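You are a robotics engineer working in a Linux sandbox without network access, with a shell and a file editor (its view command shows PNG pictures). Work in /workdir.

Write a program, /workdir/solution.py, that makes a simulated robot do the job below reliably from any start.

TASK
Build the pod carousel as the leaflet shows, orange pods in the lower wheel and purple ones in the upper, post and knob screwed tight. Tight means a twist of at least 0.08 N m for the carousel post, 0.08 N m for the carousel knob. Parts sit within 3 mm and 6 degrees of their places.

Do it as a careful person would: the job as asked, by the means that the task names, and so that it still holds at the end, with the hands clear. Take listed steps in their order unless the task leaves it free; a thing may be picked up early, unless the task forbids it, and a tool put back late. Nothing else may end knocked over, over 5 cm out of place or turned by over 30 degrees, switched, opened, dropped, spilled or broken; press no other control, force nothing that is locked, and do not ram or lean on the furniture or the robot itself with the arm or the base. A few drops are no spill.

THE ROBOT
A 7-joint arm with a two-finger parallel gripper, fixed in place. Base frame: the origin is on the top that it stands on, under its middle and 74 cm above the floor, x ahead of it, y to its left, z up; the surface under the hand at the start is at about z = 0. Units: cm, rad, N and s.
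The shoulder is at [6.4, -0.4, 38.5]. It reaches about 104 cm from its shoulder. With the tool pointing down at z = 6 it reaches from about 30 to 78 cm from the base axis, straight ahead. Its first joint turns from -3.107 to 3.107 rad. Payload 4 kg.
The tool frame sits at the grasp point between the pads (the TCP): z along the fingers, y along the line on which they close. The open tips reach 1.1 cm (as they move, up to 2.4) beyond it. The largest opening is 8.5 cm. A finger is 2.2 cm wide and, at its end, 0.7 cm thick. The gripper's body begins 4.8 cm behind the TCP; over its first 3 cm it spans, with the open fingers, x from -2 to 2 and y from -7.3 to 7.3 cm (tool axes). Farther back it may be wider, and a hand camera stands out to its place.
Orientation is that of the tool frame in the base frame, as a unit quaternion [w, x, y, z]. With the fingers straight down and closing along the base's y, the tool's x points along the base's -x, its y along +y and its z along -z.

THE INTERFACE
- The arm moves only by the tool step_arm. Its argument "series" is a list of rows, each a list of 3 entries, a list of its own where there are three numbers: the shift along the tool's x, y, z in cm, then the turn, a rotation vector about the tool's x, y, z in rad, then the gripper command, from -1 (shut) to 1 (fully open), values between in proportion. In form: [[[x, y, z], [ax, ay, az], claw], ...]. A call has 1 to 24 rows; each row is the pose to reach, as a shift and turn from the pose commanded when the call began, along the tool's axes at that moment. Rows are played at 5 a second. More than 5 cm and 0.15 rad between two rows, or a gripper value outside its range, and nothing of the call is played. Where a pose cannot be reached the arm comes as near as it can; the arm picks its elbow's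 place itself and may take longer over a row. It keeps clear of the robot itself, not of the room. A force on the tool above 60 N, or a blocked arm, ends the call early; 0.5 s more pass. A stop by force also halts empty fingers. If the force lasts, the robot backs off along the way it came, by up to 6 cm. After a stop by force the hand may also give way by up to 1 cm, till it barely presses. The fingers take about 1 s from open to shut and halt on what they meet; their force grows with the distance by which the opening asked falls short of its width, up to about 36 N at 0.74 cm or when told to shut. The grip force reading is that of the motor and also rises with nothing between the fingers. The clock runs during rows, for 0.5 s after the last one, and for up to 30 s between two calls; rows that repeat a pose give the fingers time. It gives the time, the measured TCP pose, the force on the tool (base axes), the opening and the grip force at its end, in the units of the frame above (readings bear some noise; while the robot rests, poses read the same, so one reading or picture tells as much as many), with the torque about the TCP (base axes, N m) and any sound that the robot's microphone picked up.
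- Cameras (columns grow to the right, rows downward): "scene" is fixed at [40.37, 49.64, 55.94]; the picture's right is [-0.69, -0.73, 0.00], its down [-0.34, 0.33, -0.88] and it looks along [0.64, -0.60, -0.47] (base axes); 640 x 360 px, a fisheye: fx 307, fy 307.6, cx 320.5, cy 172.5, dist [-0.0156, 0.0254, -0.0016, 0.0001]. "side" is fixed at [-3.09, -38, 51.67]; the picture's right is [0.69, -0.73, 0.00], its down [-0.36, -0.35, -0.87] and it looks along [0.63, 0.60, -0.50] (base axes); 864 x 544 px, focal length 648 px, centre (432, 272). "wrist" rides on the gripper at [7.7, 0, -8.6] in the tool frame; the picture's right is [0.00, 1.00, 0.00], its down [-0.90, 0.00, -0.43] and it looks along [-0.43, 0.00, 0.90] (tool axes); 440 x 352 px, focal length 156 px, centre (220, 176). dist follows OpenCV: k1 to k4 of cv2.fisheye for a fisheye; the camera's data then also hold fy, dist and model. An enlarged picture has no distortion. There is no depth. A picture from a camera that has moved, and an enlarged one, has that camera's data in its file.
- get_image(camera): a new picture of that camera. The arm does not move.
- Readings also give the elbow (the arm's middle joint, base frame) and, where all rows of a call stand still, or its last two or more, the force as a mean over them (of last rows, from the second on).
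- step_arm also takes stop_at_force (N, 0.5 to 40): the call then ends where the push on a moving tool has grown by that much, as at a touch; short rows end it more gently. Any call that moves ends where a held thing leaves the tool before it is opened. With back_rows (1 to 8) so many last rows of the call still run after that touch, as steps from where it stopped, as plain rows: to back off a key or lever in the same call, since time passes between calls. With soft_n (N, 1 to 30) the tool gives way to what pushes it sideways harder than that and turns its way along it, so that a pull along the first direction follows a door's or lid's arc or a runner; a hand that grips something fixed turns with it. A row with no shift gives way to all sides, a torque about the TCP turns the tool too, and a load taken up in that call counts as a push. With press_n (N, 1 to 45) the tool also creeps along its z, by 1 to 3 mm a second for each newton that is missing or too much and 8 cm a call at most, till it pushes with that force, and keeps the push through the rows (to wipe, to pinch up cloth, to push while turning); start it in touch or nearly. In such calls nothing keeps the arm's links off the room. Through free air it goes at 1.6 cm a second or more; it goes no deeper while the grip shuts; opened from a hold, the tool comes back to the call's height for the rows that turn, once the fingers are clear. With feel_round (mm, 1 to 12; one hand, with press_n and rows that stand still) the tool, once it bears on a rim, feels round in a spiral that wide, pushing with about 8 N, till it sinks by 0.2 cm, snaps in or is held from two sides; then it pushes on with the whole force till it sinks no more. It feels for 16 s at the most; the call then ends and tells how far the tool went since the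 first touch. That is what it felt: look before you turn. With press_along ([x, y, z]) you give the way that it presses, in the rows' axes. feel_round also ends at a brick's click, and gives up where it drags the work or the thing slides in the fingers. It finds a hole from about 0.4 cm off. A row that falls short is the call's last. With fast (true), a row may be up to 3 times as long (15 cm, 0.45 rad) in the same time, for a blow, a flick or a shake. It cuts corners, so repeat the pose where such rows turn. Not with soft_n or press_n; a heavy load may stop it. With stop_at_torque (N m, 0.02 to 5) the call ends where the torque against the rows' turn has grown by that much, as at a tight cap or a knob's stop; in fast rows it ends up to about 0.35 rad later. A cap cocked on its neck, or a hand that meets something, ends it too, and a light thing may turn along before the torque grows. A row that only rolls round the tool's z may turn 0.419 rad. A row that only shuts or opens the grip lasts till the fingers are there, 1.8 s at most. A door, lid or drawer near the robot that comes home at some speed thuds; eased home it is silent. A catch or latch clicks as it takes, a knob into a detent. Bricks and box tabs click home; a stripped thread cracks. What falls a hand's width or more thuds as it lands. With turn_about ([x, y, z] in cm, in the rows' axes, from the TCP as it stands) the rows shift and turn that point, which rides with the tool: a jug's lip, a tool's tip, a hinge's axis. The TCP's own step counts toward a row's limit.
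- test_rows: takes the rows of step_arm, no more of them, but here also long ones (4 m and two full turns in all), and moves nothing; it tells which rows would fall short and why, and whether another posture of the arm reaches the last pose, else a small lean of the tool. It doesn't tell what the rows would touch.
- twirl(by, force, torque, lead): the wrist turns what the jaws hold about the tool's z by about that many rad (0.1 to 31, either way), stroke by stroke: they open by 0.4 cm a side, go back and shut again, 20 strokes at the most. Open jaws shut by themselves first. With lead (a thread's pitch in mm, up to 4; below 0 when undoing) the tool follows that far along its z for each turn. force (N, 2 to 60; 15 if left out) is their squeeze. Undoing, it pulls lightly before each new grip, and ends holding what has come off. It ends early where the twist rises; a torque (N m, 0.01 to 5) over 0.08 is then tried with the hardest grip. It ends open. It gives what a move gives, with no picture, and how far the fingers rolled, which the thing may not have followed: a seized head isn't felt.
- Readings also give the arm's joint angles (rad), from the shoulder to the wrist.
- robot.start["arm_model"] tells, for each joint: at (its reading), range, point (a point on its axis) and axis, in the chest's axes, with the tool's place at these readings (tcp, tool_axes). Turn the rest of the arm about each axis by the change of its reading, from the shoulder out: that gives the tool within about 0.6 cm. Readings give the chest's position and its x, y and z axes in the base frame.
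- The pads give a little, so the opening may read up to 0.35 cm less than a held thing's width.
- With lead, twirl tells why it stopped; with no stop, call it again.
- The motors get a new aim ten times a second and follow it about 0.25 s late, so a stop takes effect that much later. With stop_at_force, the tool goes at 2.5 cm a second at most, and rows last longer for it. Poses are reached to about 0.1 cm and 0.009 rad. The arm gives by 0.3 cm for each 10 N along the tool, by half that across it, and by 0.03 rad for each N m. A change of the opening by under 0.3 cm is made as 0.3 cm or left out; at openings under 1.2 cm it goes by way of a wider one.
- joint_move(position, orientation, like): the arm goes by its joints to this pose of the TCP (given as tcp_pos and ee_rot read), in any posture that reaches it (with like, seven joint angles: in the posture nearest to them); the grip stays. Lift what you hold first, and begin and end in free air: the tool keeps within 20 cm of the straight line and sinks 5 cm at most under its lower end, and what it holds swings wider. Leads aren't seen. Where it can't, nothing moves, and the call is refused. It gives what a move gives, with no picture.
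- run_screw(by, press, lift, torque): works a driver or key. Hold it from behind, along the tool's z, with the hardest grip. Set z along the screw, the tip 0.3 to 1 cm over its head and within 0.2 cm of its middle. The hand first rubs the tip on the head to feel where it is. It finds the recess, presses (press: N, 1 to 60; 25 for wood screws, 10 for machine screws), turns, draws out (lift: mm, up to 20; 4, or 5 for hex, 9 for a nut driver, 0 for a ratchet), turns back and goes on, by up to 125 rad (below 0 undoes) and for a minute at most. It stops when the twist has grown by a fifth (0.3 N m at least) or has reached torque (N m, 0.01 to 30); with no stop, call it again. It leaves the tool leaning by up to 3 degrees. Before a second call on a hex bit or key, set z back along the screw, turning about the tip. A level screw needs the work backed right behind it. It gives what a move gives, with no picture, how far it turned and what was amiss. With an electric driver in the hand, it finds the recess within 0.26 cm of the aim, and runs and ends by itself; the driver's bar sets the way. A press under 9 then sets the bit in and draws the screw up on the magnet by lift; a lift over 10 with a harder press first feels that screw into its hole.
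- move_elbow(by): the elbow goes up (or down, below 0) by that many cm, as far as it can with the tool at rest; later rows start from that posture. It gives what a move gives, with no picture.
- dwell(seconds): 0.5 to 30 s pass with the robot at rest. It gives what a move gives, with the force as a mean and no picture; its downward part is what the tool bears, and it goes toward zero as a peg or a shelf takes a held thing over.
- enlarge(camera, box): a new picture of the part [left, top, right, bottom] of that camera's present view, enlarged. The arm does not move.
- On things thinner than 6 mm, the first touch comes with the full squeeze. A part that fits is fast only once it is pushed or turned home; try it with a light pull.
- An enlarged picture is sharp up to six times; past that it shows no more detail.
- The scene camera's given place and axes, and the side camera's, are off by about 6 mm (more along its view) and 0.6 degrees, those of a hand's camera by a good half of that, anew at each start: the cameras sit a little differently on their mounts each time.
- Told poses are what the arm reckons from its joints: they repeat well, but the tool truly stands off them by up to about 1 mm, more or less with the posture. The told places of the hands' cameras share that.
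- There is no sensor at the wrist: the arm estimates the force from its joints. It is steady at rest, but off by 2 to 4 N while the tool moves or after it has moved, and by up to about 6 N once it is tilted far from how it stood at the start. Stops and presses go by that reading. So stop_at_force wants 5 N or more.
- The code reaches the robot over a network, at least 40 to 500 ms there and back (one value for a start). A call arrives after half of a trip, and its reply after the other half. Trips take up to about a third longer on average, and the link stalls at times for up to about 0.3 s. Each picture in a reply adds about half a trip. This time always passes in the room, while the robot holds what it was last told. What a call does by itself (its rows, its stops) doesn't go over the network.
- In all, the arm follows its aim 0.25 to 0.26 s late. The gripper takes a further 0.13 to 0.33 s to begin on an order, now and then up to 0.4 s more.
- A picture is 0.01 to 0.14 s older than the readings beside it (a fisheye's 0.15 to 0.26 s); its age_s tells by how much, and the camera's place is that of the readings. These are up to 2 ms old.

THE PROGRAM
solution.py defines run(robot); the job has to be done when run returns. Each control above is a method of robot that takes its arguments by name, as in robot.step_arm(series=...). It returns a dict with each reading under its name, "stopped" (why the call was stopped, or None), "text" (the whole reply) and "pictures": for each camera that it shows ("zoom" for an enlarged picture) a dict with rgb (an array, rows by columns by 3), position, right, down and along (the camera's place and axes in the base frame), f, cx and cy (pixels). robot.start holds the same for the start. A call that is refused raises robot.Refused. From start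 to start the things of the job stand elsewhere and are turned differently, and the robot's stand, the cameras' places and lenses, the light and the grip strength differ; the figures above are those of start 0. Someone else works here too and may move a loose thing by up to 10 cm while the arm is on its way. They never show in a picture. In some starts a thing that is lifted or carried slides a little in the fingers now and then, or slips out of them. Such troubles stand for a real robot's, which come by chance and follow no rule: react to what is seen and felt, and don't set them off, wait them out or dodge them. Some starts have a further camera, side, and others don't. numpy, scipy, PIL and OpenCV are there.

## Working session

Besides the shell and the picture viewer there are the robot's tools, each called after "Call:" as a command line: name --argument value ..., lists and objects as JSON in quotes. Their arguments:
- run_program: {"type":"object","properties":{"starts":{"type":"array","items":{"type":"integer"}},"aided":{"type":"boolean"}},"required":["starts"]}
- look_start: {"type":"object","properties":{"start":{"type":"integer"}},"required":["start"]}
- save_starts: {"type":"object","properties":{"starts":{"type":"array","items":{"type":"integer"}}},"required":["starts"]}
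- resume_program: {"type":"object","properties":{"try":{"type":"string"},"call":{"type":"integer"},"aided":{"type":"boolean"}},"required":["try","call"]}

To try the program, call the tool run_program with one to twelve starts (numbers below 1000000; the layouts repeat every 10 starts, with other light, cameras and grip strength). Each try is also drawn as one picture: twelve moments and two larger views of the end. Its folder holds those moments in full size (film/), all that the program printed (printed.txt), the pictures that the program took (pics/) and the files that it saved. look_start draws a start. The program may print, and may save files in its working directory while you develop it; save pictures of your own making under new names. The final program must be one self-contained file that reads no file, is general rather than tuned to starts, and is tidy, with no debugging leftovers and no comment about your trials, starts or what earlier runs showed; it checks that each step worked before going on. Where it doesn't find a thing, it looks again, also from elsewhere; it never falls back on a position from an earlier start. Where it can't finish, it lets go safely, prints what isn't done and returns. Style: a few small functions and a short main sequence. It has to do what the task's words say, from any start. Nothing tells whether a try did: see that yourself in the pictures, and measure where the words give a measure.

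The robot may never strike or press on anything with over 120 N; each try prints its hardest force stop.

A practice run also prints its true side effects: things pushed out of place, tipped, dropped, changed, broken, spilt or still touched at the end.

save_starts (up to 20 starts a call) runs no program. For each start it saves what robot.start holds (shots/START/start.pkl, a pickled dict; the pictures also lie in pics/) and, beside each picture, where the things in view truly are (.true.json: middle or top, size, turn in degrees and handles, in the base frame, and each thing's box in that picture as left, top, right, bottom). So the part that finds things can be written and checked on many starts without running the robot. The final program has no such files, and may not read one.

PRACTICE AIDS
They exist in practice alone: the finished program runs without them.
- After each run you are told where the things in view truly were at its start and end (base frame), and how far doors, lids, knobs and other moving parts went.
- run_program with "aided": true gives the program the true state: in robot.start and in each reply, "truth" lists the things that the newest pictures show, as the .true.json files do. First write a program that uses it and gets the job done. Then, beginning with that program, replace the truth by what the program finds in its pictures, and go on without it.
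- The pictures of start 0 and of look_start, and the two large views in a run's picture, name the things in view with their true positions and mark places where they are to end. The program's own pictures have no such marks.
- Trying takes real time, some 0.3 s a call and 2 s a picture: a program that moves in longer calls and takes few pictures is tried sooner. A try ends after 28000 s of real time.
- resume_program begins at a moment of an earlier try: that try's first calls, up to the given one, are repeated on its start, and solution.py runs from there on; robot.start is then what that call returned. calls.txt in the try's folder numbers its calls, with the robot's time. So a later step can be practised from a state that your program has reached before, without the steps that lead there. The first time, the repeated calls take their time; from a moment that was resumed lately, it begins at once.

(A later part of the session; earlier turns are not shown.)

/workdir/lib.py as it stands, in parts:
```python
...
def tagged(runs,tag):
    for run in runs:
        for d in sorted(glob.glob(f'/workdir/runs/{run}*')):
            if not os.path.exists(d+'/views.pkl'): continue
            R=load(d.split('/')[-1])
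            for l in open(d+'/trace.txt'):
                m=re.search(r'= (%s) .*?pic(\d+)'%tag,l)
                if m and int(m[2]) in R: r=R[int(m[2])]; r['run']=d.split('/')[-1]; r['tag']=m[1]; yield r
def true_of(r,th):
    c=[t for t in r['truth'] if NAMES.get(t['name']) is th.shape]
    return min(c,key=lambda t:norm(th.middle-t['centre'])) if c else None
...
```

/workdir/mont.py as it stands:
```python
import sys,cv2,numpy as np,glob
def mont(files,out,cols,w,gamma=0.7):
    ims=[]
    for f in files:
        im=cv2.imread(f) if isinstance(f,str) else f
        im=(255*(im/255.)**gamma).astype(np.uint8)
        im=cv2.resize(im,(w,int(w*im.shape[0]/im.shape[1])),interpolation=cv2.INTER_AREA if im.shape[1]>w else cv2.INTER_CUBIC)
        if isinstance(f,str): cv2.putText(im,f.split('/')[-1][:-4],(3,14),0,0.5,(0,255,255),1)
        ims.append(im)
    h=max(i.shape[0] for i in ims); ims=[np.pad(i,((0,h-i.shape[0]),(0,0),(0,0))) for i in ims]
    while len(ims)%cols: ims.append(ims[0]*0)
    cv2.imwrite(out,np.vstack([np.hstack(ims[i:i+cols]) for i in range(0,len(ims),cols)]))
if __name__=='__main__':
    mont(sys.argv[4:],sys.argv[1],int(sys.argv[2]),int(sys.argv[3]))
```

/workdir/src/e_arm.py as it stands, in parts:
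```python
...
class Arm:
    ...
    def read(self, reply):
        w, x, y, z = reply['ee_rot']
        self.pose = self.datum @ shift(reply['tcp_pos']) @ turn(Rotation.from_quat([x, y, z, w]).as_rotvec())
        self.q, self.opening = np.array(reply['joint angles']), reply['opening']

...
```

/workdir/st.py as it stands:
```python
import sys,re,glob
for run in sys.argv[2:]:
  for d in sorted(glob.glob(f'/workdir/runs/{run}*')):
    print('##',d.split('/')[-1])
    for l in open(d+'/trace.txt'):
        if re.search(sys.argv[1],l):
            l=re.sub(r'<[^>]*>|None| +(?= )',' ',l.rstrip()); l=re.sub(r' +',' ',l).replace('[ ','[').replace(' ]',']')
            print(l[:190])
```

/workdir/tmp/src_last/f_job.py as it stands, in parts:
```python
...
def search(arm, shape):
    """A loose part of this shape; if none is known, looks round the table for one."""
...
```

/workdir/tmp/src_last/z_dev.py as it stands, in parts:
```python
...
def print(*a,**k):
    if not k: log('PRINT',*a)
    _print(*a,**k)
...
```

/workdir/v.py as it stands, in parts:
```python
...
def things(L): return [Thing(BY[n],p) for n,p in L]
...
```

```bash
cd /workdir; grep -n "PRINT\|INJECT\|TRUTH\|inject" runs/015_start37/trace.txt | cut -c1-170 | head -20; sed -n 135,235p runs/015_start37/trace.txt | cut -c1-170
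```

```text
1:0 0  inject 0.3
48:53 120    INJECT drop <knob [46.23 22.81  3.97] m0.00>
49:56 125    TRUTH carousel knob [42.0, 28.3, 1.5] tilt 78 nearest known [46.2, 22.8, 1.5]
53:56 125  PRINT Trying again: the knob left the fingers
176:118 347    INJECT drop <bearing [76.85 40.34  2.83] m0.00>
180:121 352  PRINT Trying again: the bearing left the fingers
206:134 371    INJECT drop <bearing [69.01 30.99  7.68] m0.00>
207:137 377    TRUTH brass bearing [69.1, 31.0, 0.6] tilt 0 nearest known [77.0, 40.5, 0.6]
211:137 377  PRINT Trying again: the bearing left the fingers
265:203 474  PRINT Trying again: no bearing was found
316:267 582  PRINT Trying again: no bearing was found
367:331 685  PRINT Trying again: no bearing was found
418:395 788  PRINT Trying again: no bearing was found
469:459 889  PRINT Trying again: no bearing was found
520:523 991  PRINT Trying again: no bearing was found
571:587 1093  PRINT Trying again: no bearing was found
623:652 1181  PRINT Trying again: no bearing was found
674:716 1282  PRINT Trying again: no bearing was found
725:780 1387  PRINT Trying again: no bearing was found
776:844 1491  PRINT Trying again: no bearing was found
99 188   = bring ([52.54 10.4   1.85] yaw149 lean180, True) 
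99 188   insert [52.54 10.4   1.85] yaw149 lean180 [0. 0. 0.]
100 191    . step_  p [52.5  10.4  13.51] F [-0.5  0.5 -0.1] o 1.39 g 21.2 
100 191    lower [52.54 10.4   1.85] yaw149 lean180 0.10 7
101 192     . step_ stop_at_force=7 p [52.48 10.41 12.82] F [-0.3  0.5 -2.3] o 1.39 g 21.6 
102 194     . step_ stop_at_force=6 p [52.49 10.39 12.62] F [-0.1  0.6 -0.3] o 1.39 g 21.9 stopped in row 4: the force on the tool changed by as much as was asked; the co
102 194    = lower 0.46 
102 194   = insert True 
102 194   screw
103 259    . twirl by=31 force=20 torque=0.15 lead=1.25 p [52.52 10.4  12.27] F [-0.1  0.4  0.7] o 2.19 g 0.0  rolled 17.977 torque: [-0.03, 0.02, 0.03] strokes: 6
104 317    . twirl by=31 force=20 torque=0.15 lead=1.25 p [52.47 10.47 12.18] F [0.1 0.4 0.7] o 2.19 g 0.0 the twist at the wrist rose to the torque asked for rolled 7.19
104 317    TEST before [('foot', -158.0), ('post', -83.0), ('knob', -35.0), ('leaflet', -134.0)]
105 329    . twirl by=-0.7 force=40 torque=0.08 lead=-1.25 p [52.49 10.44 12.17] F [ 0.1  1.7 -0.1] o 2.19 g 0.1 the twist at the wrist rose to the torque asked for rolle
105 329    TEST after [('foot', -158.0), ('post', -83.0), ('knob', -35.0), ('leaflet', -134.0)]
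106 330    . step_  p [52.49 10.44 12.17] F [ 0.1  1.7 -0.1] o 2.99 g 0.1 
107 331    . step_  p [52.47 10.46 19.2 ] F [ 0.2  0.3 -1.6] o 2.99 g 0.0 
107 331  inspect
107 331   locate_carousel ()
108 333    . joint  p [48.88 13.44 24.2 ] F [ 2.6 -0.5  0. ] o 2.99 g 0.1 
109 333   = locate_carousel  pic39 m0.65 [52.58 10.34] err[-0.02  0.04  0.  ] tilt 0/0
109 333   shows post 0.60 err[-0.02  0.04  0.  ] tilt 0/0
109 333  ======== advance 2 bearing cpu 21
109 333  in_the_way
109 333  take bearing None
109 333   search bearing
109 333   = search <bearing [76.93 40.47  0.6 ] m0.52> 
109 333   plan_grasp <bearing [76.93 40.47  0.6 ] m0.52> 6
109 333   = plan_grasp ([76.34 40.5   2.73] yaw-3 lean30, 5.40) 
110 336   . joint  p [66.58 24.93 17.77] F [-1.   0.6 -0.6] o 2.99 g 0.1 
111 338   . joint  p [76.34 40.54  9.71] F [0.8 2.5 0.3] o 2.99 g 0.0 
112 340   . step_  p [76.34 40.53  9.73] F [0.7 2.4 0.5] o 5.41 g 0.0 
112 340   confirm <bearing [76.93 40.47  0.6 ] m0.52>
114 340   = confirm <bearing [76.94 40.5   0.6 ] m0.76> pic41 m0.76 err[-0.06  0.    0.  ] tilt 0/0
114 340   plan_grasp <bearing [76.94 40.5   0.6 ] m0.76> 6
114 340   = plan_grasp ([76.35 40.45  2.73] yaw4 lean30, 5.40) 
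115 342   . step_ stop_at_force=7 p [76.32 40.49  6.74] F [0.1 0.8 1. ] o 5.41 g 0.0 
116 345   . step_ stop_at_force=7 p [76.31 40.5   2.71] F [-1.9  0.3  0.9] o 5.41 g 0.1 
117 346   . step_  p [76.31 40.5   2.76] F [-1.8  0.6  0.8] o 3.67 g 21.6 
118 347   . step_  p [76.23 40.29  4.99] F [-0.3  1.8 -1.7] o 3.67 g 21.5 
118 347  mount
118 347   bring
118 347    INJECT drop <bearing [76.85 40.34  2.83] m0.00>
121 352    . step_  p [76.33 40.46 10.02] F [ 1.2  1.4 -1. ] o 0.0 g 18.3 
121 352   !! bring Retry the bearing left the fingers
121 352  !! mount Retry the bearing left the fingers
121 352  PRINT Trying again: the bearing left the fingers
121 352  ======== advance 2 bearing cpu 22
121 352  look_after <bearing [76.96 40.52  7.86] m0.00>
121 352   look_round [76.96 40.52  0.  ]
122 354    . joint  p [64.17 40.52 19.56] F [-0.3  0.8  0.1] o 0.0 g 17.9 
124 354  ======== advance 2 bearing cpu 22
124 354  in_the_way
124 354  take bearing None
124 354   search bearing
124 354   = search <bearing [76.81 40.77  0.6 ] m0.59> 
124 354   plan_grasp <bearing [76.81 40.77  0.6 ] m0.59> 6
124 354   = plan_grasp ([76.22 40.73  2.73] yaw4 lean30, 5.40) 
125 356   . joint  p [76.2  40.67  9.72] F [-0.1 -0.8  1.6] o 0.0 g 17.6 
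126 358   . step_  p [76.2  40.7   9.76] F [-0.1 -0.9  1.5] o 5.41 g 0.1 
126 358   confirm <bearing [76.81 40.77  0.6 ] m0.59>
128 358   = confirm <bearing [76.78 40.75  0.6 ] m0.79> pic45 m0.79 err[-0.02  0.05  0.  ] tilt 0/0
128 358   plan_grasp <bearing [76.78 40.75  0.6 ] m0.79> 6
128 358   = plan_grasp ([76.19 40.7   2.73] yaw4 lean30, 5.40) 
129 361   . step_ stop_at_force=7 p [76.19 40.73  6.8 ] F [-0.3  1.6  0.6] o 5.41 g 0.0 
130 363   . step_ stop_at_force=7 p [76.15 40.73  2.73] F [0.4 1.3 0.8] o 5.41 g 0.0 
131 365   . step_  p [76.16 40.72  2.74] F [0.  1.3 0.5] o 3.52 g 21.8 
132 366   . step_  p [76.21 40.77  5.27] F [ 0.9  1.2 -1. ] o 3.52 g 22.2 
132 366  mount
132 366   bring
133 368    . step_  p [76.2  40.71 10.  ] F [-0.1  1.1  0.1] o 3.52 g 21.6 
134 371    . joint  p [68.65 31.19  9.87] F [ 0.2  1.8 -1.1] o 3.52 g 22.1 
134 371    INJECT drop <bearing [69.01 30.99  7.68] m0.00>
137 377    TRUTH brass bearing [69.1, 31.0, 0.6] tilt 0 nearest known [77.0, 40.5, 0.6]
137 377    . joint  p [60.99 21.73  9.75] F [ 1.5 -0.2 -1.2] o 0.0 g 17.5 
137 377   !! bring Retry the bearing left the fingers
137 377  !! mount Retry the bearing left the fingers
137 377  PRINT Trying again: the bearing left the fingers
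137 377  ======== advance 2 bearing cpu 23
137 377  look_after <bearing [61.31 21.2   7.61] m0.00>
137 377   look_round [61.31 21.2   0.  ]
138 380    . joint  p [60.8  24.36 23.1 ] F [-0.3  1.4  0.5] o 0.0 g 17.8 
140 380  ======== advance 2 bearing cpu 24
140 380  in_the_way
140 380  take bearing None
140 380   search bearing
140 380    look_round [61.5 21.5  0. ]
141 382     . step_  p [60.95 24.71 23.1 ] F [-0.2 -0.8  1. ] o 0.0 g 18.2 
143 382    look_round [76.5 40.5  0. ]
144 389     . joint  p [64.06 36.01 22.83] F [ 1.4 -0.8  1.1] o 0.0 g 17.8 
146 389    look_round [93.5 41.5  0. ]
147 393     . joint  p [81.58 37.15 19.51] F [1.1 1.5 0.7] o 0.0 g 17.7 
149 393    look_round [44.5 22.5  0. ]
150 396     . joint  p [63.54 30.22 20.68] F [0.4 0.3 0.5] o 0.0 g 17.9 
151 398     . joint  p [42.24 21.64 26.32] F [ 1.3 -1.2 -0.8] o 0.0 g 17.9 
153 398    look_round [82.5 24.5  0. ]
154 401     . joint  p [70.12 19.99 22.88] F [ 0.  -0.4  0.7] o 0.0 g 17.8 
156 401    look_round [77.5 57.5  0. ]
157 405     . joint  p [71.14 46.56 19.45] F [1.7 2.2 1.7] o 0.0 g 17.8 
159 405    look_round [55.5 37.5  0. ]
160 408     . joint  p [54.97 34.28 23.13] F [1.1 0.7 1.7] o 0.0 g 17.7 
162 408    look_round [60.5  3.5  0. ]
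```

```bash
cd /workdir; export OMP_NUM_THREADS=1; python v.py 015_start37 3 520 46n 47n 48n 49n 50n 51n 56n 57n 61n; cat dv.py | head -40
```

```text
import glob,pickle,sys,time,os
exec(''.join(open(f).read() for f in sorted(glob.glob('/workdir/src/[a-y]_*.py'))))
from mont import mont
np.set_printoptions(precision=3,suppress=True,linewidth=170)
def mkview(e,mount=np.eye(4)):
    T=shift(e['p']); T[:3,:3]=e['R']; v=View(e['pic'],T,e['opening'],mount); v.rgb=e['pic']['rgb']; v.truth=e['truth']; v.tag=e['tag']; return v
def overlay(v,things,others=(),k=2,crop=False,col=(0,0,255)):
    im=cv2.resize(v.rgb[:,:,::-1],None,fx=k,fy=k,interpolation=cv2.INTER_CUBIC); U=[]
    for t in things:
        P,n,_=visible_edges(v,[t],[o for o in list(things)+list(others) if o is not t]); u=(v.project(P)+.5)*k-.5; U.append(u)
        for x in u: cv2.circle(im,tuple((x*16).astype(int)),14,col,-1,cv2.LINE_AA,4)
    if crop:
        U=np.vstack(U); c=(U.max(0)+U.min(0))/2; h=int((U.max(0)-U.min(0)).max()/2+15); im=cv2.getRectSubPix(im,(2*h,2*h),tuple(c))
    return im
NAMES={'carousel foot':FOOT,'carousel post':POST,'brass bearing':BEARING,'pod wheel':WHEEL,'spacer sleeve':SLEEVE,'carousel knob':KNOB,'hazelnut coffee pod':ORANGE,'espresso coffee pod':PURPLE}
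def logs(s): return pickle.load(open(f'/workdir/runs/008_start{s}/log.pkl','rb'))
STARTS=(21,22,24,25,26,27,29)
```

View /workdir/tmp/a.png

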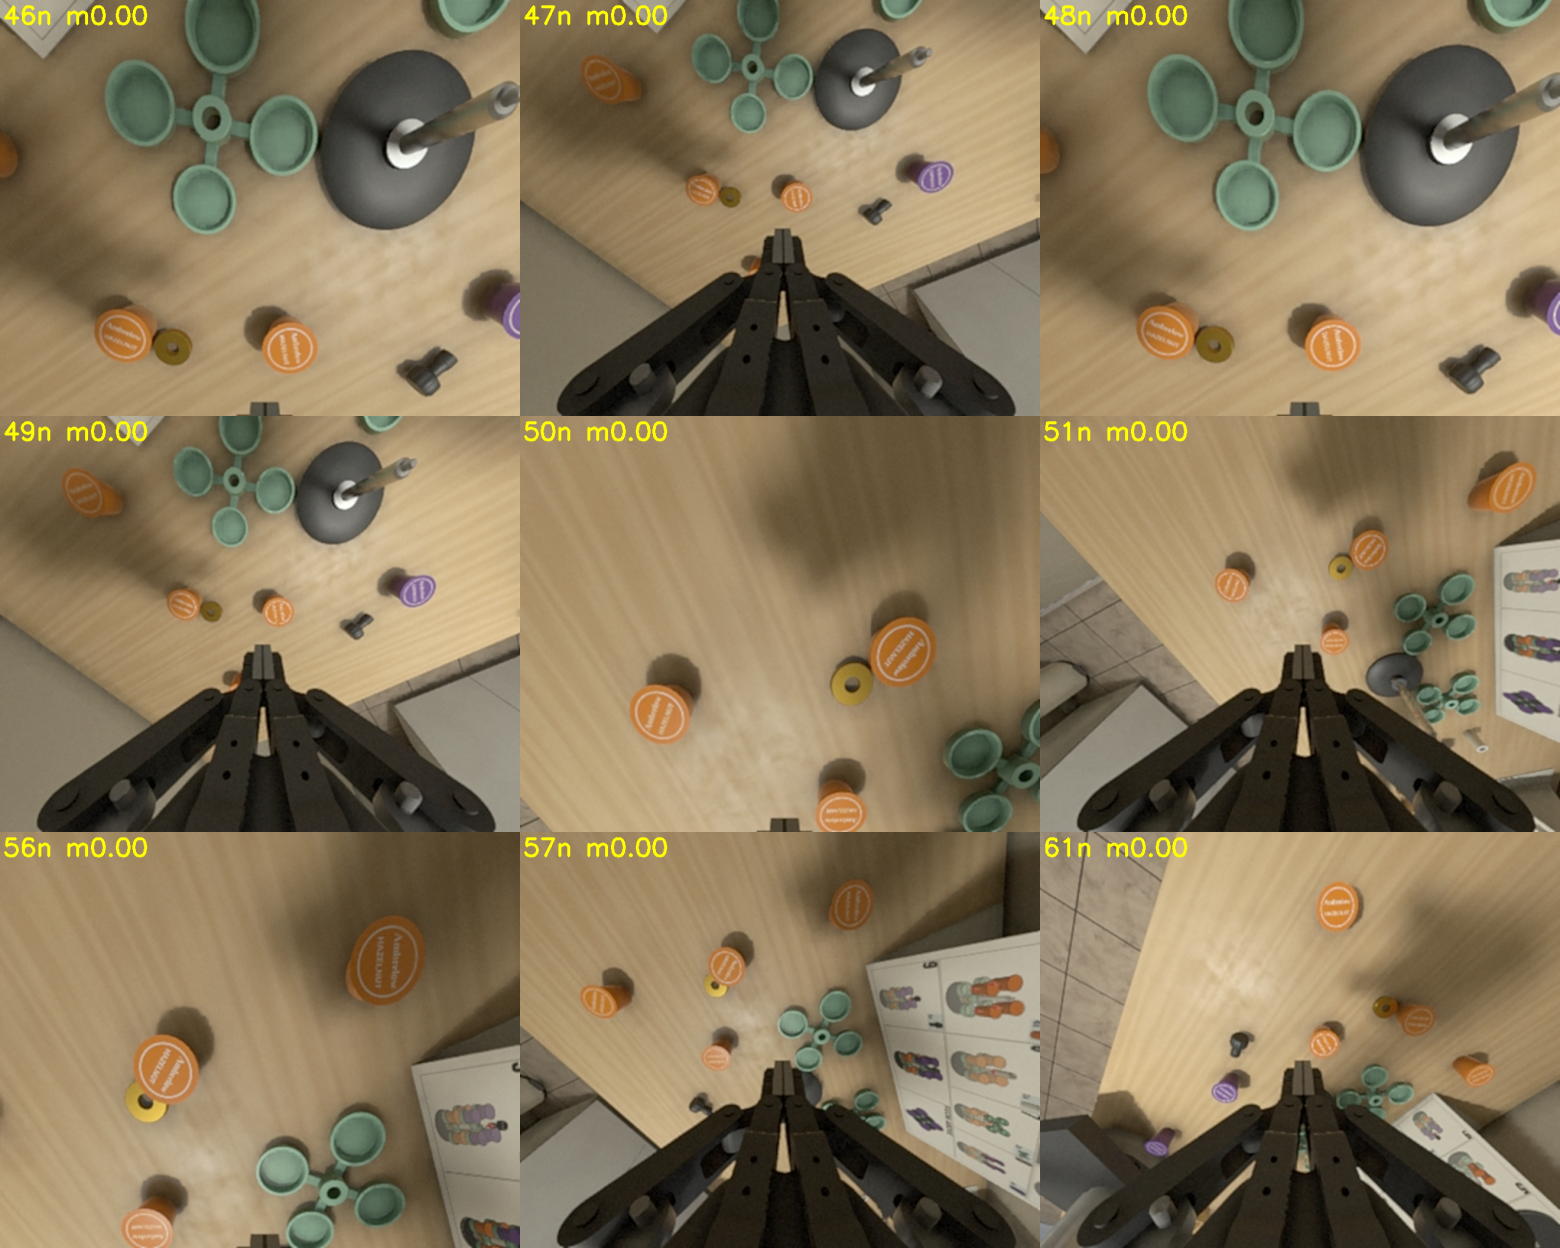

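```bash
cd /workdir; python st.py 'PRINT|INJECT|inject|REFUSED' 015_start39 015_start33 015_start40 015_start42 015_start44 015_start45 015_start48 | cut -c1-150; echo; grep -h "by=-0.7" runs/015_*/trace.txt | sed 's/.*lead=//' | cut -c1-170
```

```text
## 015_start39
0 0 inject 0.3
73 150 REFUSED joint_move [58.84 -26.11 8.97] [-0.89 1.49 0. 0.74 -0.91 1.64 2.37] [-0.68 1.16 0. 1.12 -0.55 1.12 -0.92] it found no way ther
202 475 INJECT drop 
205 479 PRINT Trying again: the orange pod left the fingers
219 498 INJECT drop 
222 504 PRINT Trying again: the orange pod left the fingers
255 553 PRINT Trying again: a part is missing from the carousel
274 582 PRINT Trying again: the fingers missed the orange pod
338 659 PRINT Trying again: no orange pod was found
552 987 INJECT drop 
555 993 PRINT Trying again: the knob left the fingers
584 1232 PRINT calls 584 pics 173 time 1232.2 cpu 79
## 015_start33
0 0 inject 0
397 954 PRINT calls 397 pics 101 time 954.1 cpu 47
## 015_start40
0 0 inject 0
411 956 PRINT calls 411 pics 103 time 955.6 cpu 47
## 015_start42
0 0 inject 0
179 307 PRINT Trying again: no post was found
566 1230 PRINT calls 566 pics 188 time 1229.6 cpu 91
## 015_start44
0 0 inject 0
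410 1045 PRINT calls 410 pics 106 time 1045.2 cpu 53
## 015_start45
0 0 inject 0
55 117 PRINT Trying again: the post left the fingers
87 169 REFUSED joint_move [40.82 -43.33 9.1] [-0.42 1.36 0. 1.1 0.97 1.46 -2.53] [-0.61 1.09 0.01 1.3 0.62 0.97 0.93] it found no way ther
479 1084 PRINT calls 479 pics 123 time 1083.5 cpu 58
## 015_start48
0 0 inject 0
75 150 REFUSED joint_move [44.28 45.74 9.03] [1.29 1.54 0. 0.62 0.91 1.7 -2.33] [1.08 1.28 -0.02 0.82 0.55 1.26 1.04] it found no way ther
433 1047 PRINT calls 433 pics 105 time 1046.9 cpu 54

-1.25 p [52.08 20.8  12.2 ] F [1.7 0.3 0.3] o 2.2 g 0.1 the twist at the wrist rose to the torque asked for rolled -0.017 torque: [-0.05, 0.33, 0.0] strokes: 2
-1.0 p [52.11 20.73 18.96] F [2.1 0.3 0.1] o 4.9 g 0.0 the twist at the wrist rose to the torque asked for rolled 0.0 torque: [-0.03, 0.41, -0.04] strokes: 2
-1.25 p [52.49 10.44 12.17] F [ 0.1  1.7 -0.1] o 2.19 g 0.1 the twist at the wrist rose to the torque asked for rolled 0.0 torque: [-0.17, -0.02, 0.23] strokes: 2
-1.25 p [42.39 -6.91 12.11] F [ 1.5 -0.2 -0.3] o 2.16 g 0.1 the twist at the wrist rose to the torque asked for rolled -0.017 torque: [-0.04, 0.1, 0.06] strokes: 2
-1.0 p [42.41 -6.94 18.89] F [-1.7  0.2 -0.6] o 4.88 g 0.2 the twist at the wrist rose to the torque asked for rolled 0.0 torque: [0.0, -0.23, -0.07] strokes: 2
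-1.25 p [53.   17.22 12.3 ] F [-0.5 -1.5 -0.9] o 2.2 g 0.0 the twist at the wrist rose to the torque asked for rolled -0.017 torque: [0.05, -0.28, 0.21] strokes: 2
-1.0 p [53.17 16.8  19.06] F [-1.5 -0.7 -2.7] o 4.99 g 0.1 the twist at the wrist rose to the torque asked for rolled -0.035 torque: [0.01, -0.3, 0.0] strokes: 2
-1.25 p [51.31 12.01 12.22] F [-0.5  0.3  1.1] o 2.21 g 0.0 the twist at the wrist rose to the torque asked for rolled 0.0 torque: [-0.04, -0.18, -0.1] strokes: 2
-1.25 p [52.83 22.62 12.09] F [-0.1 -0.4 -2.4] o 2.2 g 0.0 the twist at the wrist rose to the torque asked for rolled 0.0 torque: [0.27, -0.05, -0.1] strokes: 2
-1.0 p [52.86 22.58 19.04] F [ 0.1 -1.7 -0.3] o 4.88 g 0.1 the twist at the wrist rose to the torque asked for rolled 0.0 torque: [0.38, -0.3, -0.11] strokes: 2
-1.25 p [39.7  -3.87 12.05] F [ 0.4 -1.  -1.1] o 2.15 g 0.0 the twist at the wrist rose to the torque asked for rolled -0.017 torque: [0.09, -0.01, 0.07] strokes: 2
-1.0 p [39.63 -3.91 19.02] F [ 0.8 -2.  -0.2] o 4.88 g 0.0 the twist at the wrist rose to the torque asked for rolled 0.0 torque: [0.38, 0.09, 0.07] strokes: 2
-1.25 p [ 16.32 -51.33  12.23] F [-0.7 -0.2 -0.1] o 2.21 g 0.0 the twist at the wrist rose to the torque asked for rolled 0.0 torque: [-0.03, -0.02, -0.09] strokes: 2
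-1.0 p [ 16.26 -51.35  19.21] F [-0.2  1.2 -0.5] o 5.04 g 0.1 the twist at the wrist rose to the torque asked for rolled -0.017 torque: [-0.19, 0.09, 0.15] strokes: 2
-1.25 p [48.33 18.17 12.36] F [ 1.  -0.9  0.3] o 2.19 g 0.0 the twist at the wrist rose to the torque asked for rolled -0.035 torque: [0.17, 0.34, 0.03] strokes: 2
-1.0 p [48.28 18.13 19.24] F [-1.3 -2.6 -0.3] o 5.05 g 0.1 the twist at the wrist rose to the torque asked for rolled 0.0 torque: [0.46, 0.01, 0.02] strokes: 2
-1.25 p [52.22 11.13 12.42] F [ 2.  -1.3 -1. ] o 2.2 g 0.0 the twist at the wrist rose to the torque asked for rolled -0.017 torque: [0.15, 0.33, -0.09] strokes: 2
```

```bash
cd /workdir; python - <<'E'
import glob,re,collections
for d in sorted(glob.glob('runs/015_*')):
    cur=None; out=[]
    for l in open(d+'/trace.txt'):
        m=re.search(r'advance \d+ (\w+)',l)
        if m: cur=m[1][:3]
        if 'set_aside' in l and '=' not in l: out.append('[aside]')
        m=re.search(r'= lower (\S+)',l)
        if m: out.append(cur+':'+m[1])
        if '= insert False' in l: out.append('FAIL')
    print(d[-2:],' '.join(out))
E
```

```text
33 [aside] pos:0.07 pos:0.44 bea:-0.03 whe:-0.08 ora:0.09 ora:0.09 ora:0.16 ora:0.12 sle:-0.05 whe:-0.05 pur:0.13 pur:0.18 pur:0.11 pur:0.09 [aside] kno:0.03 kno:0.57
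37 [aside] [aside] [aside] pos:0.05 pos:0.46
39 [aside] pos:0.00 [aside] pos:0.29 pos:0.46 bea:-0.06 whe:-0.03 ora:0.11 ora:0.10 ora:0.14 [aside] ora:-0.20 [aside] ora:-0.23 ora:0.11 sle:-0.05 whe:-0.01 pur:0.10 pur:0.10 pur:0.12 pur:0.12 [aside] [aside] kno:0.47
40 [aside] pos:0.15 pos:0.47 bea:-0.05 whe:-0.07 ora:0.11 ora:0.08 ora:0.14 ora:0.06 sle:-0.05 whe:-0.02 pur:0.14 pur:0.14 pur:0.07 pur:0.10 [aside] kno:0.01 kno:0.56
41 [aside] pos:0.01 pos:0.46 bea:-0.03 whe:-0.05 ora:0.12 ora:0.11 ora:0.13
42 [aside] pos:-0.02 [aside] pos:0.07 pos:0.48 bea:-0.06 whe:-0.05 ora:0.09 ora:0.10 ora:0.12 ora:0.08 sle:-0.06 whe:-0.06 pur:0.15 pur:0.12 pur:0.16 pur:0.04 [aside] kno:0.07 kno:0.56
44 [aside] pos:0.09 pos:0.47 bea:-0.07 whe:-0.07 ora:0.13 ora:0.12 ora:0.07 ora:0.08 sle:-0.06 whe:-0.08 pur:0.14 pur:0.15 pur:0.06 pur:0.06 [aside] kno:0.06 kno:0.56
45 [aside] [aside] [aside] pos:-0.12 [aside] pos:0.03 pos:0.49 bea:-0.02 whe:-0.09 ora:0.05 ora:0.12 ora:0.06 ora:0.11 sle:6.73 sle:6.75 FAIL sle:6.68 sle:6.70 FAIL sle:6.83 sle:6.85 FAIL sle:6.76 sle:6.77 FAIL sle:-0.03 whe:-0.04 pur:0.02 pur:0.09 pur:0.02 pur:0.12 [aside] kno:0.04 [aside] kno:0.10 kno:0.56
48 [aside] pos:-0.12 [aside] pos:0.05 pos:0.47 bea:0.12 whe:-0.06 ora:0.12 ora:0.06 ora:0.13 ora:0.08 sle:-0.06 whe:-0.05 pur:0.08 pur:0.07 pur:0.15 pur:0.10 [aside] kno:0.07 kno:0.80
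56 [aside] pos:-0.04 pos:0.47 bea:-0.04 whe:-0.02 ora:0.16
```

```bash
cd /workdir; awk '/advance 8 sleeve/,/advance 9/' runs/015_start45/trace.txt | grep -v "plan_grasp\|bring$" | sed 's/stopped in row/STOP/; s/: the force on the tool.*//' | cut -c1-170 | head -90
```

```text
256 563  ======== advance 8 sleeve cpu 35
256 563  in_the_way
256 563  take sleeve None
256 563   search sleeve
256 563   = search <sleeve [-14.64 -36.16   2.2 ] m0.61> 
257 566   . joint  p [-14.31 -36.75  10.94] F [ 1.8 -0.8 -2.3] o 5.59 g 0.1 
258 568   . step_  p [-14.31 -36.76  10.93] F [ 1.8 -0.9 -2.4] o 4.21 g 0.0 
258 568   confirm <sleeve [-14.64 -36.16   2.2 ] m0.61>
260 568   = confirm <sleeve [-14.65 -36.15   2.2 ] m0.55> pic74 m0.55 err[ 0.05 -0.05  0.  ] tilt 0/0
261 571   . step_ stop_at_force=7 p [-14.32 -36.72   7.92] F [ 1.7 -0.1 -0.5] o 4.21 g 0.2 
262 573   . step_ stop_at_force=7 p [-14.36 -36.79   3.92] F [1.5 0.1 0.5] o 4.21 g 0.1 
263 575   . step_  p [-14.35 -36.81   3.92] F [1.8 0.3 0.8] o 2.52 g 26.8 
264 575   . step_  p [-14.35 -36.74   6.43] F [ 1.3 -0.8 -2.8] o 2.52 g 26.5 
264 575  mount
265 579    . joint  p [  7.99 -40.91  10.74] F [-0.3 -0.5 -0.1] o 2.52 g 26.9 
266 580    . step_  p [  8.09 -40.88  22.06] F [ 0.8 -0.8 -1.4] o 2.52 g 26.3 
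267 582    . joint  p [ 16.96 -51.64  21.95] F [-1.6 -0.1 -0.1] o 2.52 g 26.7 
268 583    . step_  p [ 16.95 -51.63  20.3 ] F [-0.2 -0.5  0.4] o 2.52 g 26.6 
268 583   = bring ([ 16.29 -51.45   6.85] yaw-15 lean180, False) 
268 583   check_hold
269 583   = check_hold None pic75 m0.60 hold [ 0.24 -0.    1.87] axis [-0.5  -0.   -0.87] err[ 0.05  0.05 -0.02] tilt 0/0
269 583   carousel_in_place
270 583   = carousel_in_place True pic76 m0.55 [ 16.29 -51.45] err[ 0.09 -0.05  0.  ] tilt 0/0 err[ 0.09 -0.05  0.05] tilt 0/0 yaw 30/30
270 583   = bring ([ 16.29 -51.45   6.85] yaw-15 lean180, True) 
270 583   insert [ 16.29 -51.45   6.85] yaw-15 lean180 [0. 0. 0.]
271 585    . step_  p [ 16.93 -51.63  19.25] F [ 0.4 -0.3  0.2] o 2.52 g 26.4 
271 585    lower [ 16.29 -51.45   6.85] yaw-15 lean180 -0.30 12
272 588     . step_ stop_at_force=12 p [ 16.98 -51.61  17.5 ] F [ 0.3 -0.2  0.9] o 2.52 g 26.6 STOP 10
272 588    = lower 6.73 
272 588    lower [ 16.28 -51.42   6.85] yaw-15 lean180 -0.30 12
273 589     . step_ stop_at_force=12 p [ 16.99 -51.63  17.52] F [-0.6  1.   0.9] o 2.52 g 26.6 STOP 4
273 589    = lower 6.75 
274 590    . step_  p [ 16.96 -51.63  20.33] F [-1.1  0.1 -1.1] o 2.52 g 26.7 
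274 590   = insert False 
274 590   check_hold
275 590   = check_hold None pic77 m0.61 hold [ 0.24 -0.    1.87] axis [-0.5  -0.   -0.87] err[ 0.06  0.06 -0.09] tilt 0/0
275 590   carousel_in_place
276 590   = carousel_in_place True pic78 m0.55 [ 16.29 -51.45] err[ 0.09 -0.05  0.  ] tilt 0/0 err[ 0.09 -0.05  0.05] tilt 0/0 yaw 30/30
276 590   = bring ([ 16.29 -51.45   6.85] yaw-15 lean180, True) 
276 590   insert [ 16.29 -51.45   6.85] yaw-15 lean180 [0. 0. 0.]
277 592    . step_  p [ 16.94 -51.63  19.31] F [-0.4 -0.2  0. ] o 2.52 g 26.9 
277 592    lower [ 16.29 -51.45   6.85] yaw-15 lean180 -0.30 12
278 594     . step_ stop_at_force=12 p [ 16.99 -51.6   17.45] F [-0.1 -0.3  0. ] o 2.52 g 27.2 STOP 10
278 594    = lower 6.68 
278 594    lower [ 16.28 -51.4    6.85] yaw-15 lean180 -0.30 12
279 596     . step_ stop_at_force=12 p [ 17.   -51.62  17.47] F [ 0.1 -0.2  0.2] o 2.52 g 26.9 STOP 4
279 596    = lower 6.70 
280 597    . step_  p [ 16.95 -51.65  20.42] F [-0.2  0.3 -1.2] o 2.52 g 26.7 
280 597   = insert False 
280 597   check_hold
281 597   = check_hold None pic79 m0.42 hold [ 0.24 -0.    1.87] axis [-0.5  -0.   -0.87] err[ 0.05  0.04 -0.  ] tilt 0/0
281 597   carousel_in_place
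282 597   = carousel_in_place True pic80 m0.54 [ 16.29 -51.45] err[ 0.09 -0.05  0.  ] tilt 0/0 err[ 0.09 -0.05  0.05] tilt 0/0 yaw 30/30
282 597   = bring ([ 16.29 -51.45   6.85] yaw-15 lean180, True) 
282 597   insert [ 16.29 -51.45   6.85] yaw-15 lean180 [0.17 0.   0.  ]
283 599    . step_  p [ 17.19 -51.65  19.32] F [0.3 0.  1.3] o 2.52 g 27.1 
283 599    lower [ 16.46 -51.5    6.85] yaw-15 lean180 -0.30 12
284 601     . step_ stop_at_force=12 p [ 17.17 -51.67  17.6 ] F [0.1 0.6 0.4] o 2.52 g 26.6 STOP 9
284 601    = lower 6.83 
284 601    lower [ 16.46 -51.47   6.85] yaw-15 lean180 -0.30 12
285 602     . step_ stop_at_force=12 p [ 17.17 -51.69  17.62] F [0.3 0.9 0.1] o 2.52 g 26.9 STOP 4
285 602    = lower 6.85 
286 603    . step_  p [ 17.1  -51.66  20.39] F [ 0.7 -0.3 -1.9] o 2.52 g 27.0 
286 603   = insert False 
286 603   check_hold
287 603   = check_hold None pic81 m0.59 hold [ 0.24 -0.    1.87] axis [-0.5  -0.   -0.87] err[ 0.1   0.03 -0.03] tilt 0/0
287 603   carousel_in_place
288 603   = carousel_in_place True pic82 m0.56 [ 16.29 -51.45] err[ 0.09 -0.05  0.  ] tilt 0/0 err[ 0.09 -0.05  0.05] tilt 0/0 yaw 30/30
289 605    . step_  p [ 16.96 -51.69  20.35] F [ 0.9 -0.7 -0.8] o 2.52 g 26.9 
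289 605   = bring ([ 16.29 -51.45   6.85] yaw-15 lean180, True) 
289 605   insert [ 16.29 -51.45   6.85] yaw-15 lean180 [-0.17  0.    0.  ]
290 606    . step_  p [ 16.82 -51.59  19.26] F [ 0.8 -0.8 -0.4] o 2.52 g 26.8 
290 606    lower [ 16.13 -51.41   6.85] yaw-15 lean180 -0.30 12
291 609     . step_ stop_at_force=12 p [ 16.91 -51.61  17.53] F [ 0.4 -0.8  0.6] o 2.52 g 27.0 STOP 9
291 609    = lower 6.76 
291 609    lower [ 16.2  -51.41   6.85] yaw-15 lean180 -0.30 12
292 610     . step_ stop_at_force=12 p [ 16.92 -51.62  17.54] F [ 0.1 -0.5  0.6] o 2.52 g 27.1 STOP 4
292 610    = lower 6.77 
293 611    . step_  p [ 16.78 -51.61  20.34] F [-0.2 -0.6 -2. ] o 2.52 g 26.2 
293 611   = insert False 
293 611   check_hold
294 611   = check_hold None pic83 m0.61 hold [ 0.24 -0.    1.87] axis [-0.5  -0.   -0.87] err[ 0.08  0.08 -0.08] tilt 0/0
294 611   carousel_in_place
295 611   = carousel_in_place True pic84 m0.54 [ 16.29 -51.45] err[ 0.09 -0.05  0.  ] tilt 0/0 err[ 0.09 -0.05  0.05] tilt 0/0 yaw 30/30
296 613    . step_  p [ 16.95 -51.61  20.34] F [-1.  -0.3 -1.5] o 2.52 g 27.0 
296 613   = bring ([ 16.29 -51.45   6.85] yaw-15 lean180, True) 
296 613   insert [ 16.29 -51.45   6.85] yaw-15 lean180 [0.   0.17 0.  ]
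297 614    . step_  p [ 17.01 -51.49  19.23] F [-0.4 -0.1 -0.4] o 2.52 g 27.3 
297 614    lower [ 16.33 -51.29   6.85] yaw-15 lean180 -0.30 12
298 619     . step_ stop_at_force=12 p [ 17.01 -51.48  12.09] F [-0.2 -0.8  0.9] o 2.52 g 27.2 
```

```bash
cd /workdir; python st.py 'PRINT|TRUTH|INJECT|= search|= confirm|shows|= check_hold|= lower|look_round' 015_start39 | awk '$1>=196 && $1<=350' | cut -c1-150 | grep -v "look_round" | head -60
```

```text
198 468 = confirm pic57 m0.59 err[-0.02 0.05 0.01] tilt 0/0
202 475 INJECT drop 
205 479 TRUTH hazelnut coffee pod [16.9, 7.8, 2.1] tilt 82 nearest known [20.7, 9.3, 2.2]
205 479 PRINT Trying again: the orange pod left the fingers
208 481 = search 
213 488 = confirm pic61 m0.51 err[0.05 -0.02 0.01] tilt 0/0
219 498 INJECT drop 
222 504 TRUTH hazelnut coffee pod [32.2, 4.7, 2.2] tilt 0 nearest known [20.7, 9.3, 2.2]
222 504 PRINT Trying again: the orange pod left the fingers
227 510 shows orange pod 0.56 err[-8.05 -0.09 0.01] tilt 0/0
229 512 shows orange pod 0.70 err[-0.06 0.04 0.01] tilt 0/0
229 512 shows orange pod 0.62 err[-0.08 0.08 0.01] tilt 0/0
229 512 shows orange pod 0.61 err[-8.06 -0.06 0.01] tilt 0/0
229 512 = search 
234 521 = confirm pic67 m0.65 err[0.12 0.04 0.01] tilt 0/0
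242 532 = check_hold pic68 m0.33 hold [0.46 0. 2.42] axis [-0.34 -0. -0.94] err[0.04 -0.04 0.02] tilt 0/0
246 538 = lower 0.14
250 542 shows orange pod 0.71 err[-0.03 -0.01 0.01] tilt 0/0
250 542 shows orange pod 0.54 err[-0.02 0.04 0.01] tilt 0/0
250 542 shows orange pod 0.14 err[-0.21 -7.93 0.01] tilt 0/0
250 542 shows orange pod 0.63 err[0.02 0.02 0.01] tilt 0/0
252 547 shows orange pod 0.10 err[-0.22 -7.89 0.01] tilt 0/0
255 553 shows orange pod 0.30 err[-0.24 -7.88 0.01] tilt 0/0
255 553 PRINT Trying again: a part is missing from the carousel
260 559 shows orange pod 0.25 err[-7.73 0. 0.01] tilt 0/0
262 560 shows orange pod 0.71 err[0.02 0.04 0.01] tilt 0/0
262 560 shows orange pod 0.80 err[-0.01 0.09 0.01] tilt 0/0
262 560 shows orange pod 0.67 err[0.04 0.03 0.01] tilt 0/0
262 560 = search 
268 570 = confirm pic78 m0.36 err[-0.66 -0.23 0.11] tilt 180/82
274 582 PRINT Trying again: the fingers missed the orange pod
274 582 = search 
277 584 = confirm pic80 m0.31
280 586 = confirm pic82 m0.26
283 589 = confirm pic84 m0.26
338 659 PRINT Trying again: no orange pod was found
344 668 = confirm pic120 m0.48 err[-0.03 -0.04 -0.01] tilt 78/77
```

```bash
cd /workdir; python st.py 'PRINT|TRUTH|INJECT|= search|= confirm|= survey|examine|look_round' 015_start42 | awk '$1<=200' | cut -c1-150 | head -50; grep "= survey" runs/015_start42/trace.txt
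```

```text
## 015_start42
46 86 = survey ; ; ; ; ; ; ; ; ; ; ; ; ; leaflet [array([69.3 , 7.11])]
46 86 = search 
51 104 = confirm pic25 m0.35
51 104 examine ()
54 106 = confirm pic27 m0.35
57 110 = confirm pic29 m0.24
57 110 = search 
63 120 = confirm pic31 m0.23
63 120 examine ([39.2 -4.45 21.4], [39.2 -11.44 21.4])
68 135 = confirm pic33 m0.26
71 138 = confirm pic35 m0.28
71 138 = search 
76 155 = confirm pic37 m0.21
76 155 examine ([39.2 -4.45 21.4], [39.2 -11.44 21.4], [28.63 -25.79 25.98], [34.12 -26.56 18.32])
81 166 = confirm pic39 m0.18
84 172 = confirm pic41 m0.18
84 172 look_round [34.5 -7.5 0.]
87 175 look_round [21.5 -22.5 0.]
90 178 look_round [37.5 -29.5 0.]
93 182 look_round [40.5 8.5 0.]
97 189 look_round [51.5 -9.5 0.]
100 193 look_round [17.5 -5.5 0.]
103 200 = search 
109 212 = confirm pic55 m0.23
109 212 examine ([39.2 -4.45 21.4], [39.2 -11.44 21.4], [28.63 -25.79 25.98], [34.12 -26.56 18.32], [20.77 -23.3 32.63], [27.17 -12.21 27.33])
116 225 = confirm pic57 m0.24
119 231 = confirm pic59 m0.20
119 231 look_round [38.5 -10.5 0.]
122 234 look_round [21.5 -22.5 0.]
125 236 look_round [25.5 0.5 0.]
128 245 look_round [37.5 -29.5 0.]
131 248 look_round [41.5 7.5 0.]
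134 253 look_round [54.5 -23.5 0.]
137 257 look_round [24.5 17.5 0.]
140 260 look_round [61.5 10.5 0.]
143 263 look_round [42.5 24.5 0.]
146 267 look_round [28.5 34.5 0.]
149 269 look_round [63.5 28.5 0.]
152 273 look_round [44.5 41.5 0.]
155 277 look_round [80.5 27.5 0.]
158 281 look_round [55.5 54.5 0.]
161 286 look_round [95.5 17.5 0.]
164 290 look_round [72.5 52.5 0.]
167 294 look_round [93.5 38.5 0.]
170 297 look_round [56.5 71.5 0.]
173 301 look_round [89.5 55.5 0.]
176 305 look_round [73.5 69.5 0.]
179 307 PRINT Trying again: no post was found
179 307 look_round [61.5 27.5 0.]
46 86  = survey None <wheel [53.58  4.83  1.2 ] m0.48>; <wheel [70.74 21.84  1.2 ] m0.46>; <purple pod [30.78 22.55  2.21] m0.64>; <purple pod [36.33 28.9   2.21] m0.63>; <orange pod [51.7  39.62  2.21] m0.59>; <knob [45.03 34.01  1.49] m0.60>; <sleeve [37.92 16.13  2.2 ] m0.49>; <orange pod [86.12 43.86  2.21] m0.52>; <bearing [74.19 46.81  0.6 ] m0.57>; <orange pod [59.93 34.44  2.21] m0.52>; <orange pod [63.21 50.31  2.21] m0.59>; <purple pod [26.84 11.33  2.21] m0.62>; <post [35.04 -7.95  1.12] m0.38>; <purple pod [ 52.14 -16.61   2.21] m0.59> leaflet [array([69.3 ,  7.11])]
```

```bash
cd /workdir; export OMP_NUM_THREADS=1; python v.py 015_start42 3 520 25 27 29 31 33 35 37 39 55; python st.py '= confirm' 015_start42 | awk '$1>179 && $1<230'
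```

```text
194 325 = confirm pic109 m0.36 err[0.06 -0.07 0.02] tilt 94/94
212 354 = confirm pic112 m0.48 err[0.03 0.01 0.02] tilt 94/94
```

View /workdir/tmp/a.png

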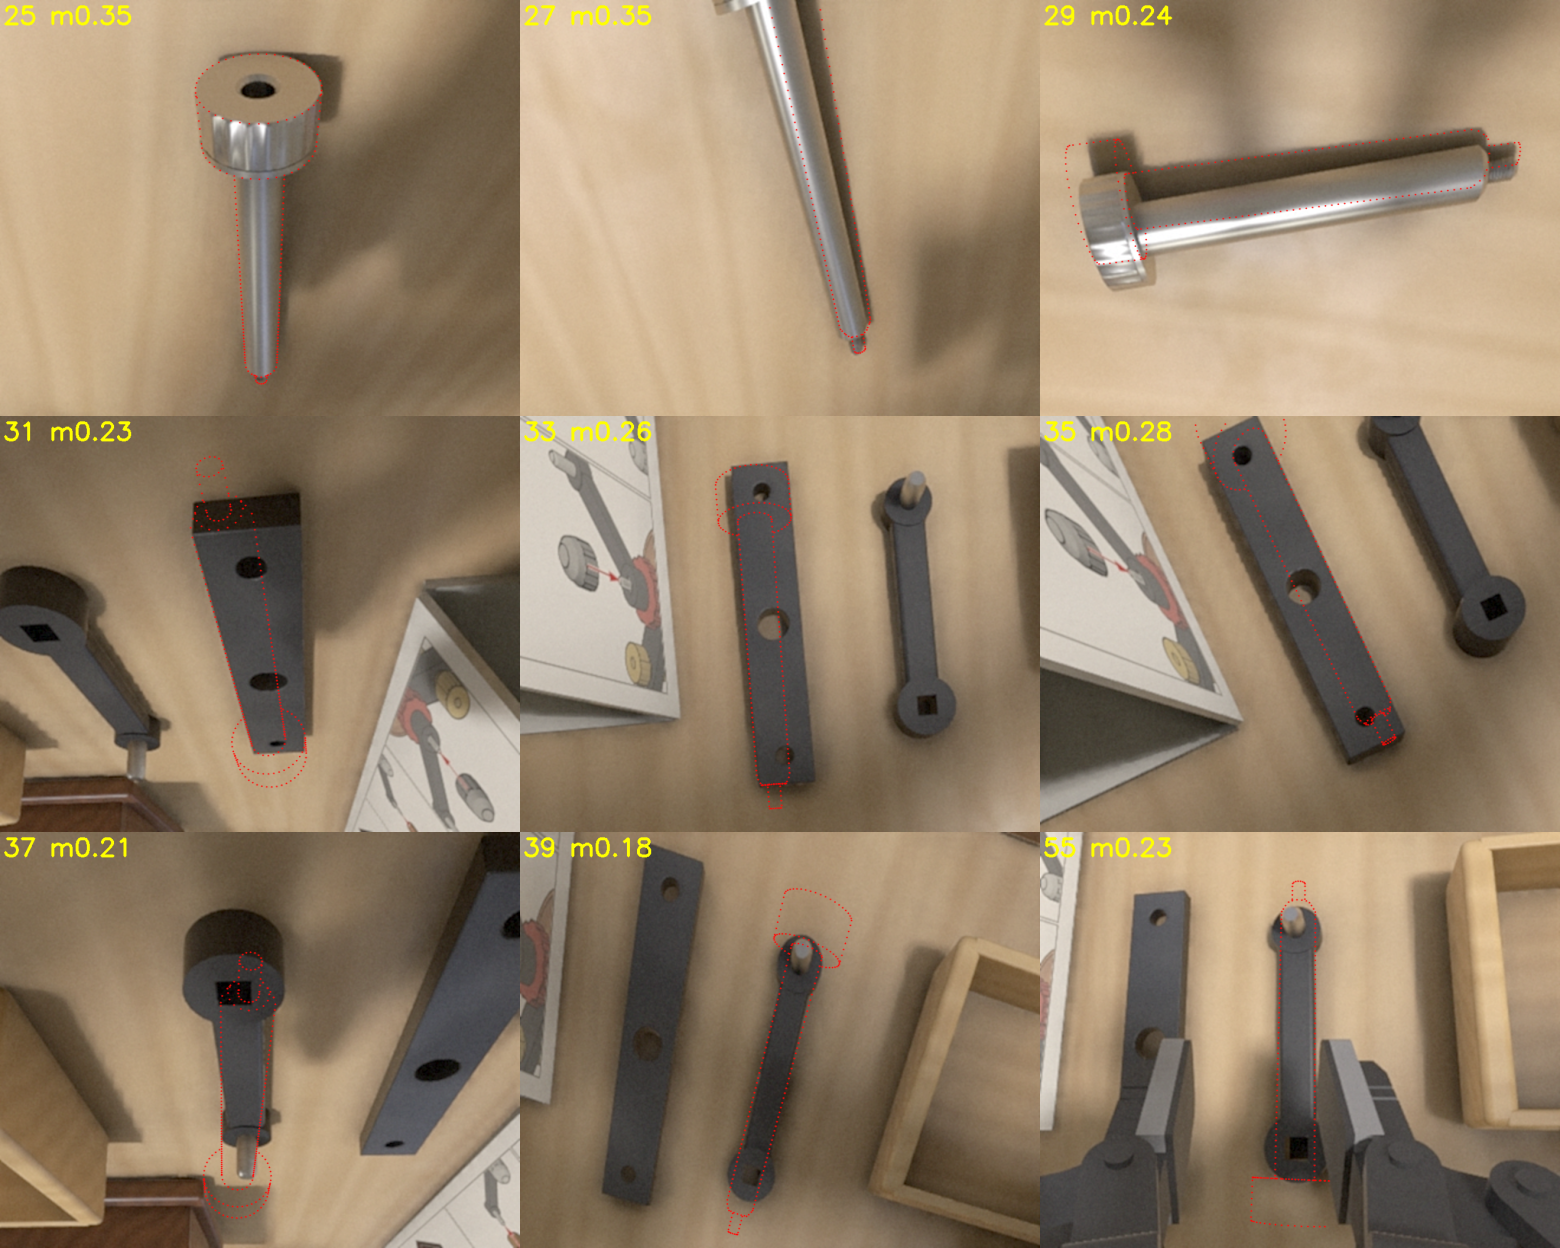

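```bash
cd /workdir; export OMP_NUM_THREADS=1; cat > tmp/t40.py <<'E'
exec(open('/workdir/lib.py').read())
from collections import defaultdict
S=defaultdict(list)
for r in tagged(['01[0-5]'],'confirm'):
    if not r['fits']: continue
    m,L,_=r['fits'][-1]; th=things(L)[0]; t=true_of(r,th)
    e=norm(th.middle-t['centre']) if t else 99
    S[th.shape.name+(' lying' if th.lying else ' over' if th.pose[2,2]<0 else '')].append((m,e,r['run'][:3]+'_'+r['run'][-2:],r['pic']))
for k,v in S.items():
    good=sorted(x[0] for x in v if x[1]<0.35); bad=[x for x in v if x[1]>=0.35]
    print(k,len(good),'good low:',np.round(good[:6],2),'median %.2f'%np.median(good or [0]),'bad:',[(round(a,2),round(b,1),c,d) for a,b,c,d in sorted(bad,reverse=True)[:6]])
E
python tmp/t40.py | sed 's/np.float64//g'
```

```text
post lying 50 good low: [0.34 0.35 0.36 0.36 0.37 0.37] median 0.45 bad: [(0.48, (0.4), '015_41', 25), (0.45, (0.4), '012_41', 25), (0.39, (52.4), '012_39', 40), (0.35, (0.5), '015_42', 27), (0.28, (26.5), '015_42', 35), (0.27, (49.4), '012_39', 41)]
post 26 good low: [0.36 0.42 0.45 0.46 0.47 0.48] median 0.50 bad: []
bearing 50 good low: [0.54 0.55 0.56 0.56 0.56 0.56] median 0.68 bad: []
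wheel 83 good low: [0.36 0.37 0.48 0.49 0.5  0.5 ] median 0.54 bad: [(0.08, (8.3), '012_33', 46), (0.06, (8.2), '012_33', 48)]
orange pod 93 good low: [0.28 0.31 0.32 0.32 0.51 0.53] median 0.73 bad: [(0.33, (0.6), '010_24', 62), (0.3, (0.6), '010_24', 64), (0.3, (0.7), '010_24', 70), (0.29, (0.5), '010_24', 54), (0.26, (0.6), '010_24', 56), (0.25, (0.5), '010_24', 48)]
sleeve 19 good low: [0.44 0.45 0.46 0.46 0.47 0.49] median 0.54 bad: [(0.22, (60.8), '012_34', 60), (0.18, (62.1), '012_34', 61), (0.11, (57.5), '012_34', 59)]
sleeve lying 2 good low: [0.47 0.58] median 0.53 bad: []
purple pod 75 good low: [0.24 0.26 0.27 0.28 0.28 0.28] median 0.68 bad: [(0.23, (0.5), '010_24', 117)]
knob lying 31 good low: [0.37 0.37 0.37 0.37 0.38 0.38] median 0.49 bad: [(0.16, (65.4), '012_32', 137), (0.16, (65.3), '012_32', 139)]
knob 16 good low: [0.48 0.49 0.51 0.51 0.53 0.53] median 0.57 bad: []
orange pod lying 10 good low: [0.23 0.28 0.49 0.5  0.51 0.54] median 0.52 bad: []
orange pod over 34 good low: [0.44 0.45 0.45 0.46 0.46 0.47] median 0.55 bad: [(0.36, (0.7), '015_39', 78), (0.31, (1.4), '015_39', 80), (0.26, (0.5), '015_39', 82), (0.26, (0.8), '015_39', 84)]
```

```bash
cd /workdir; export OMP_NUM_THREADS=1; python v.py 015_start39 3 520 64n 65 66n 76n 77n 78 79n 80 82
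```

```text
(no output)
```

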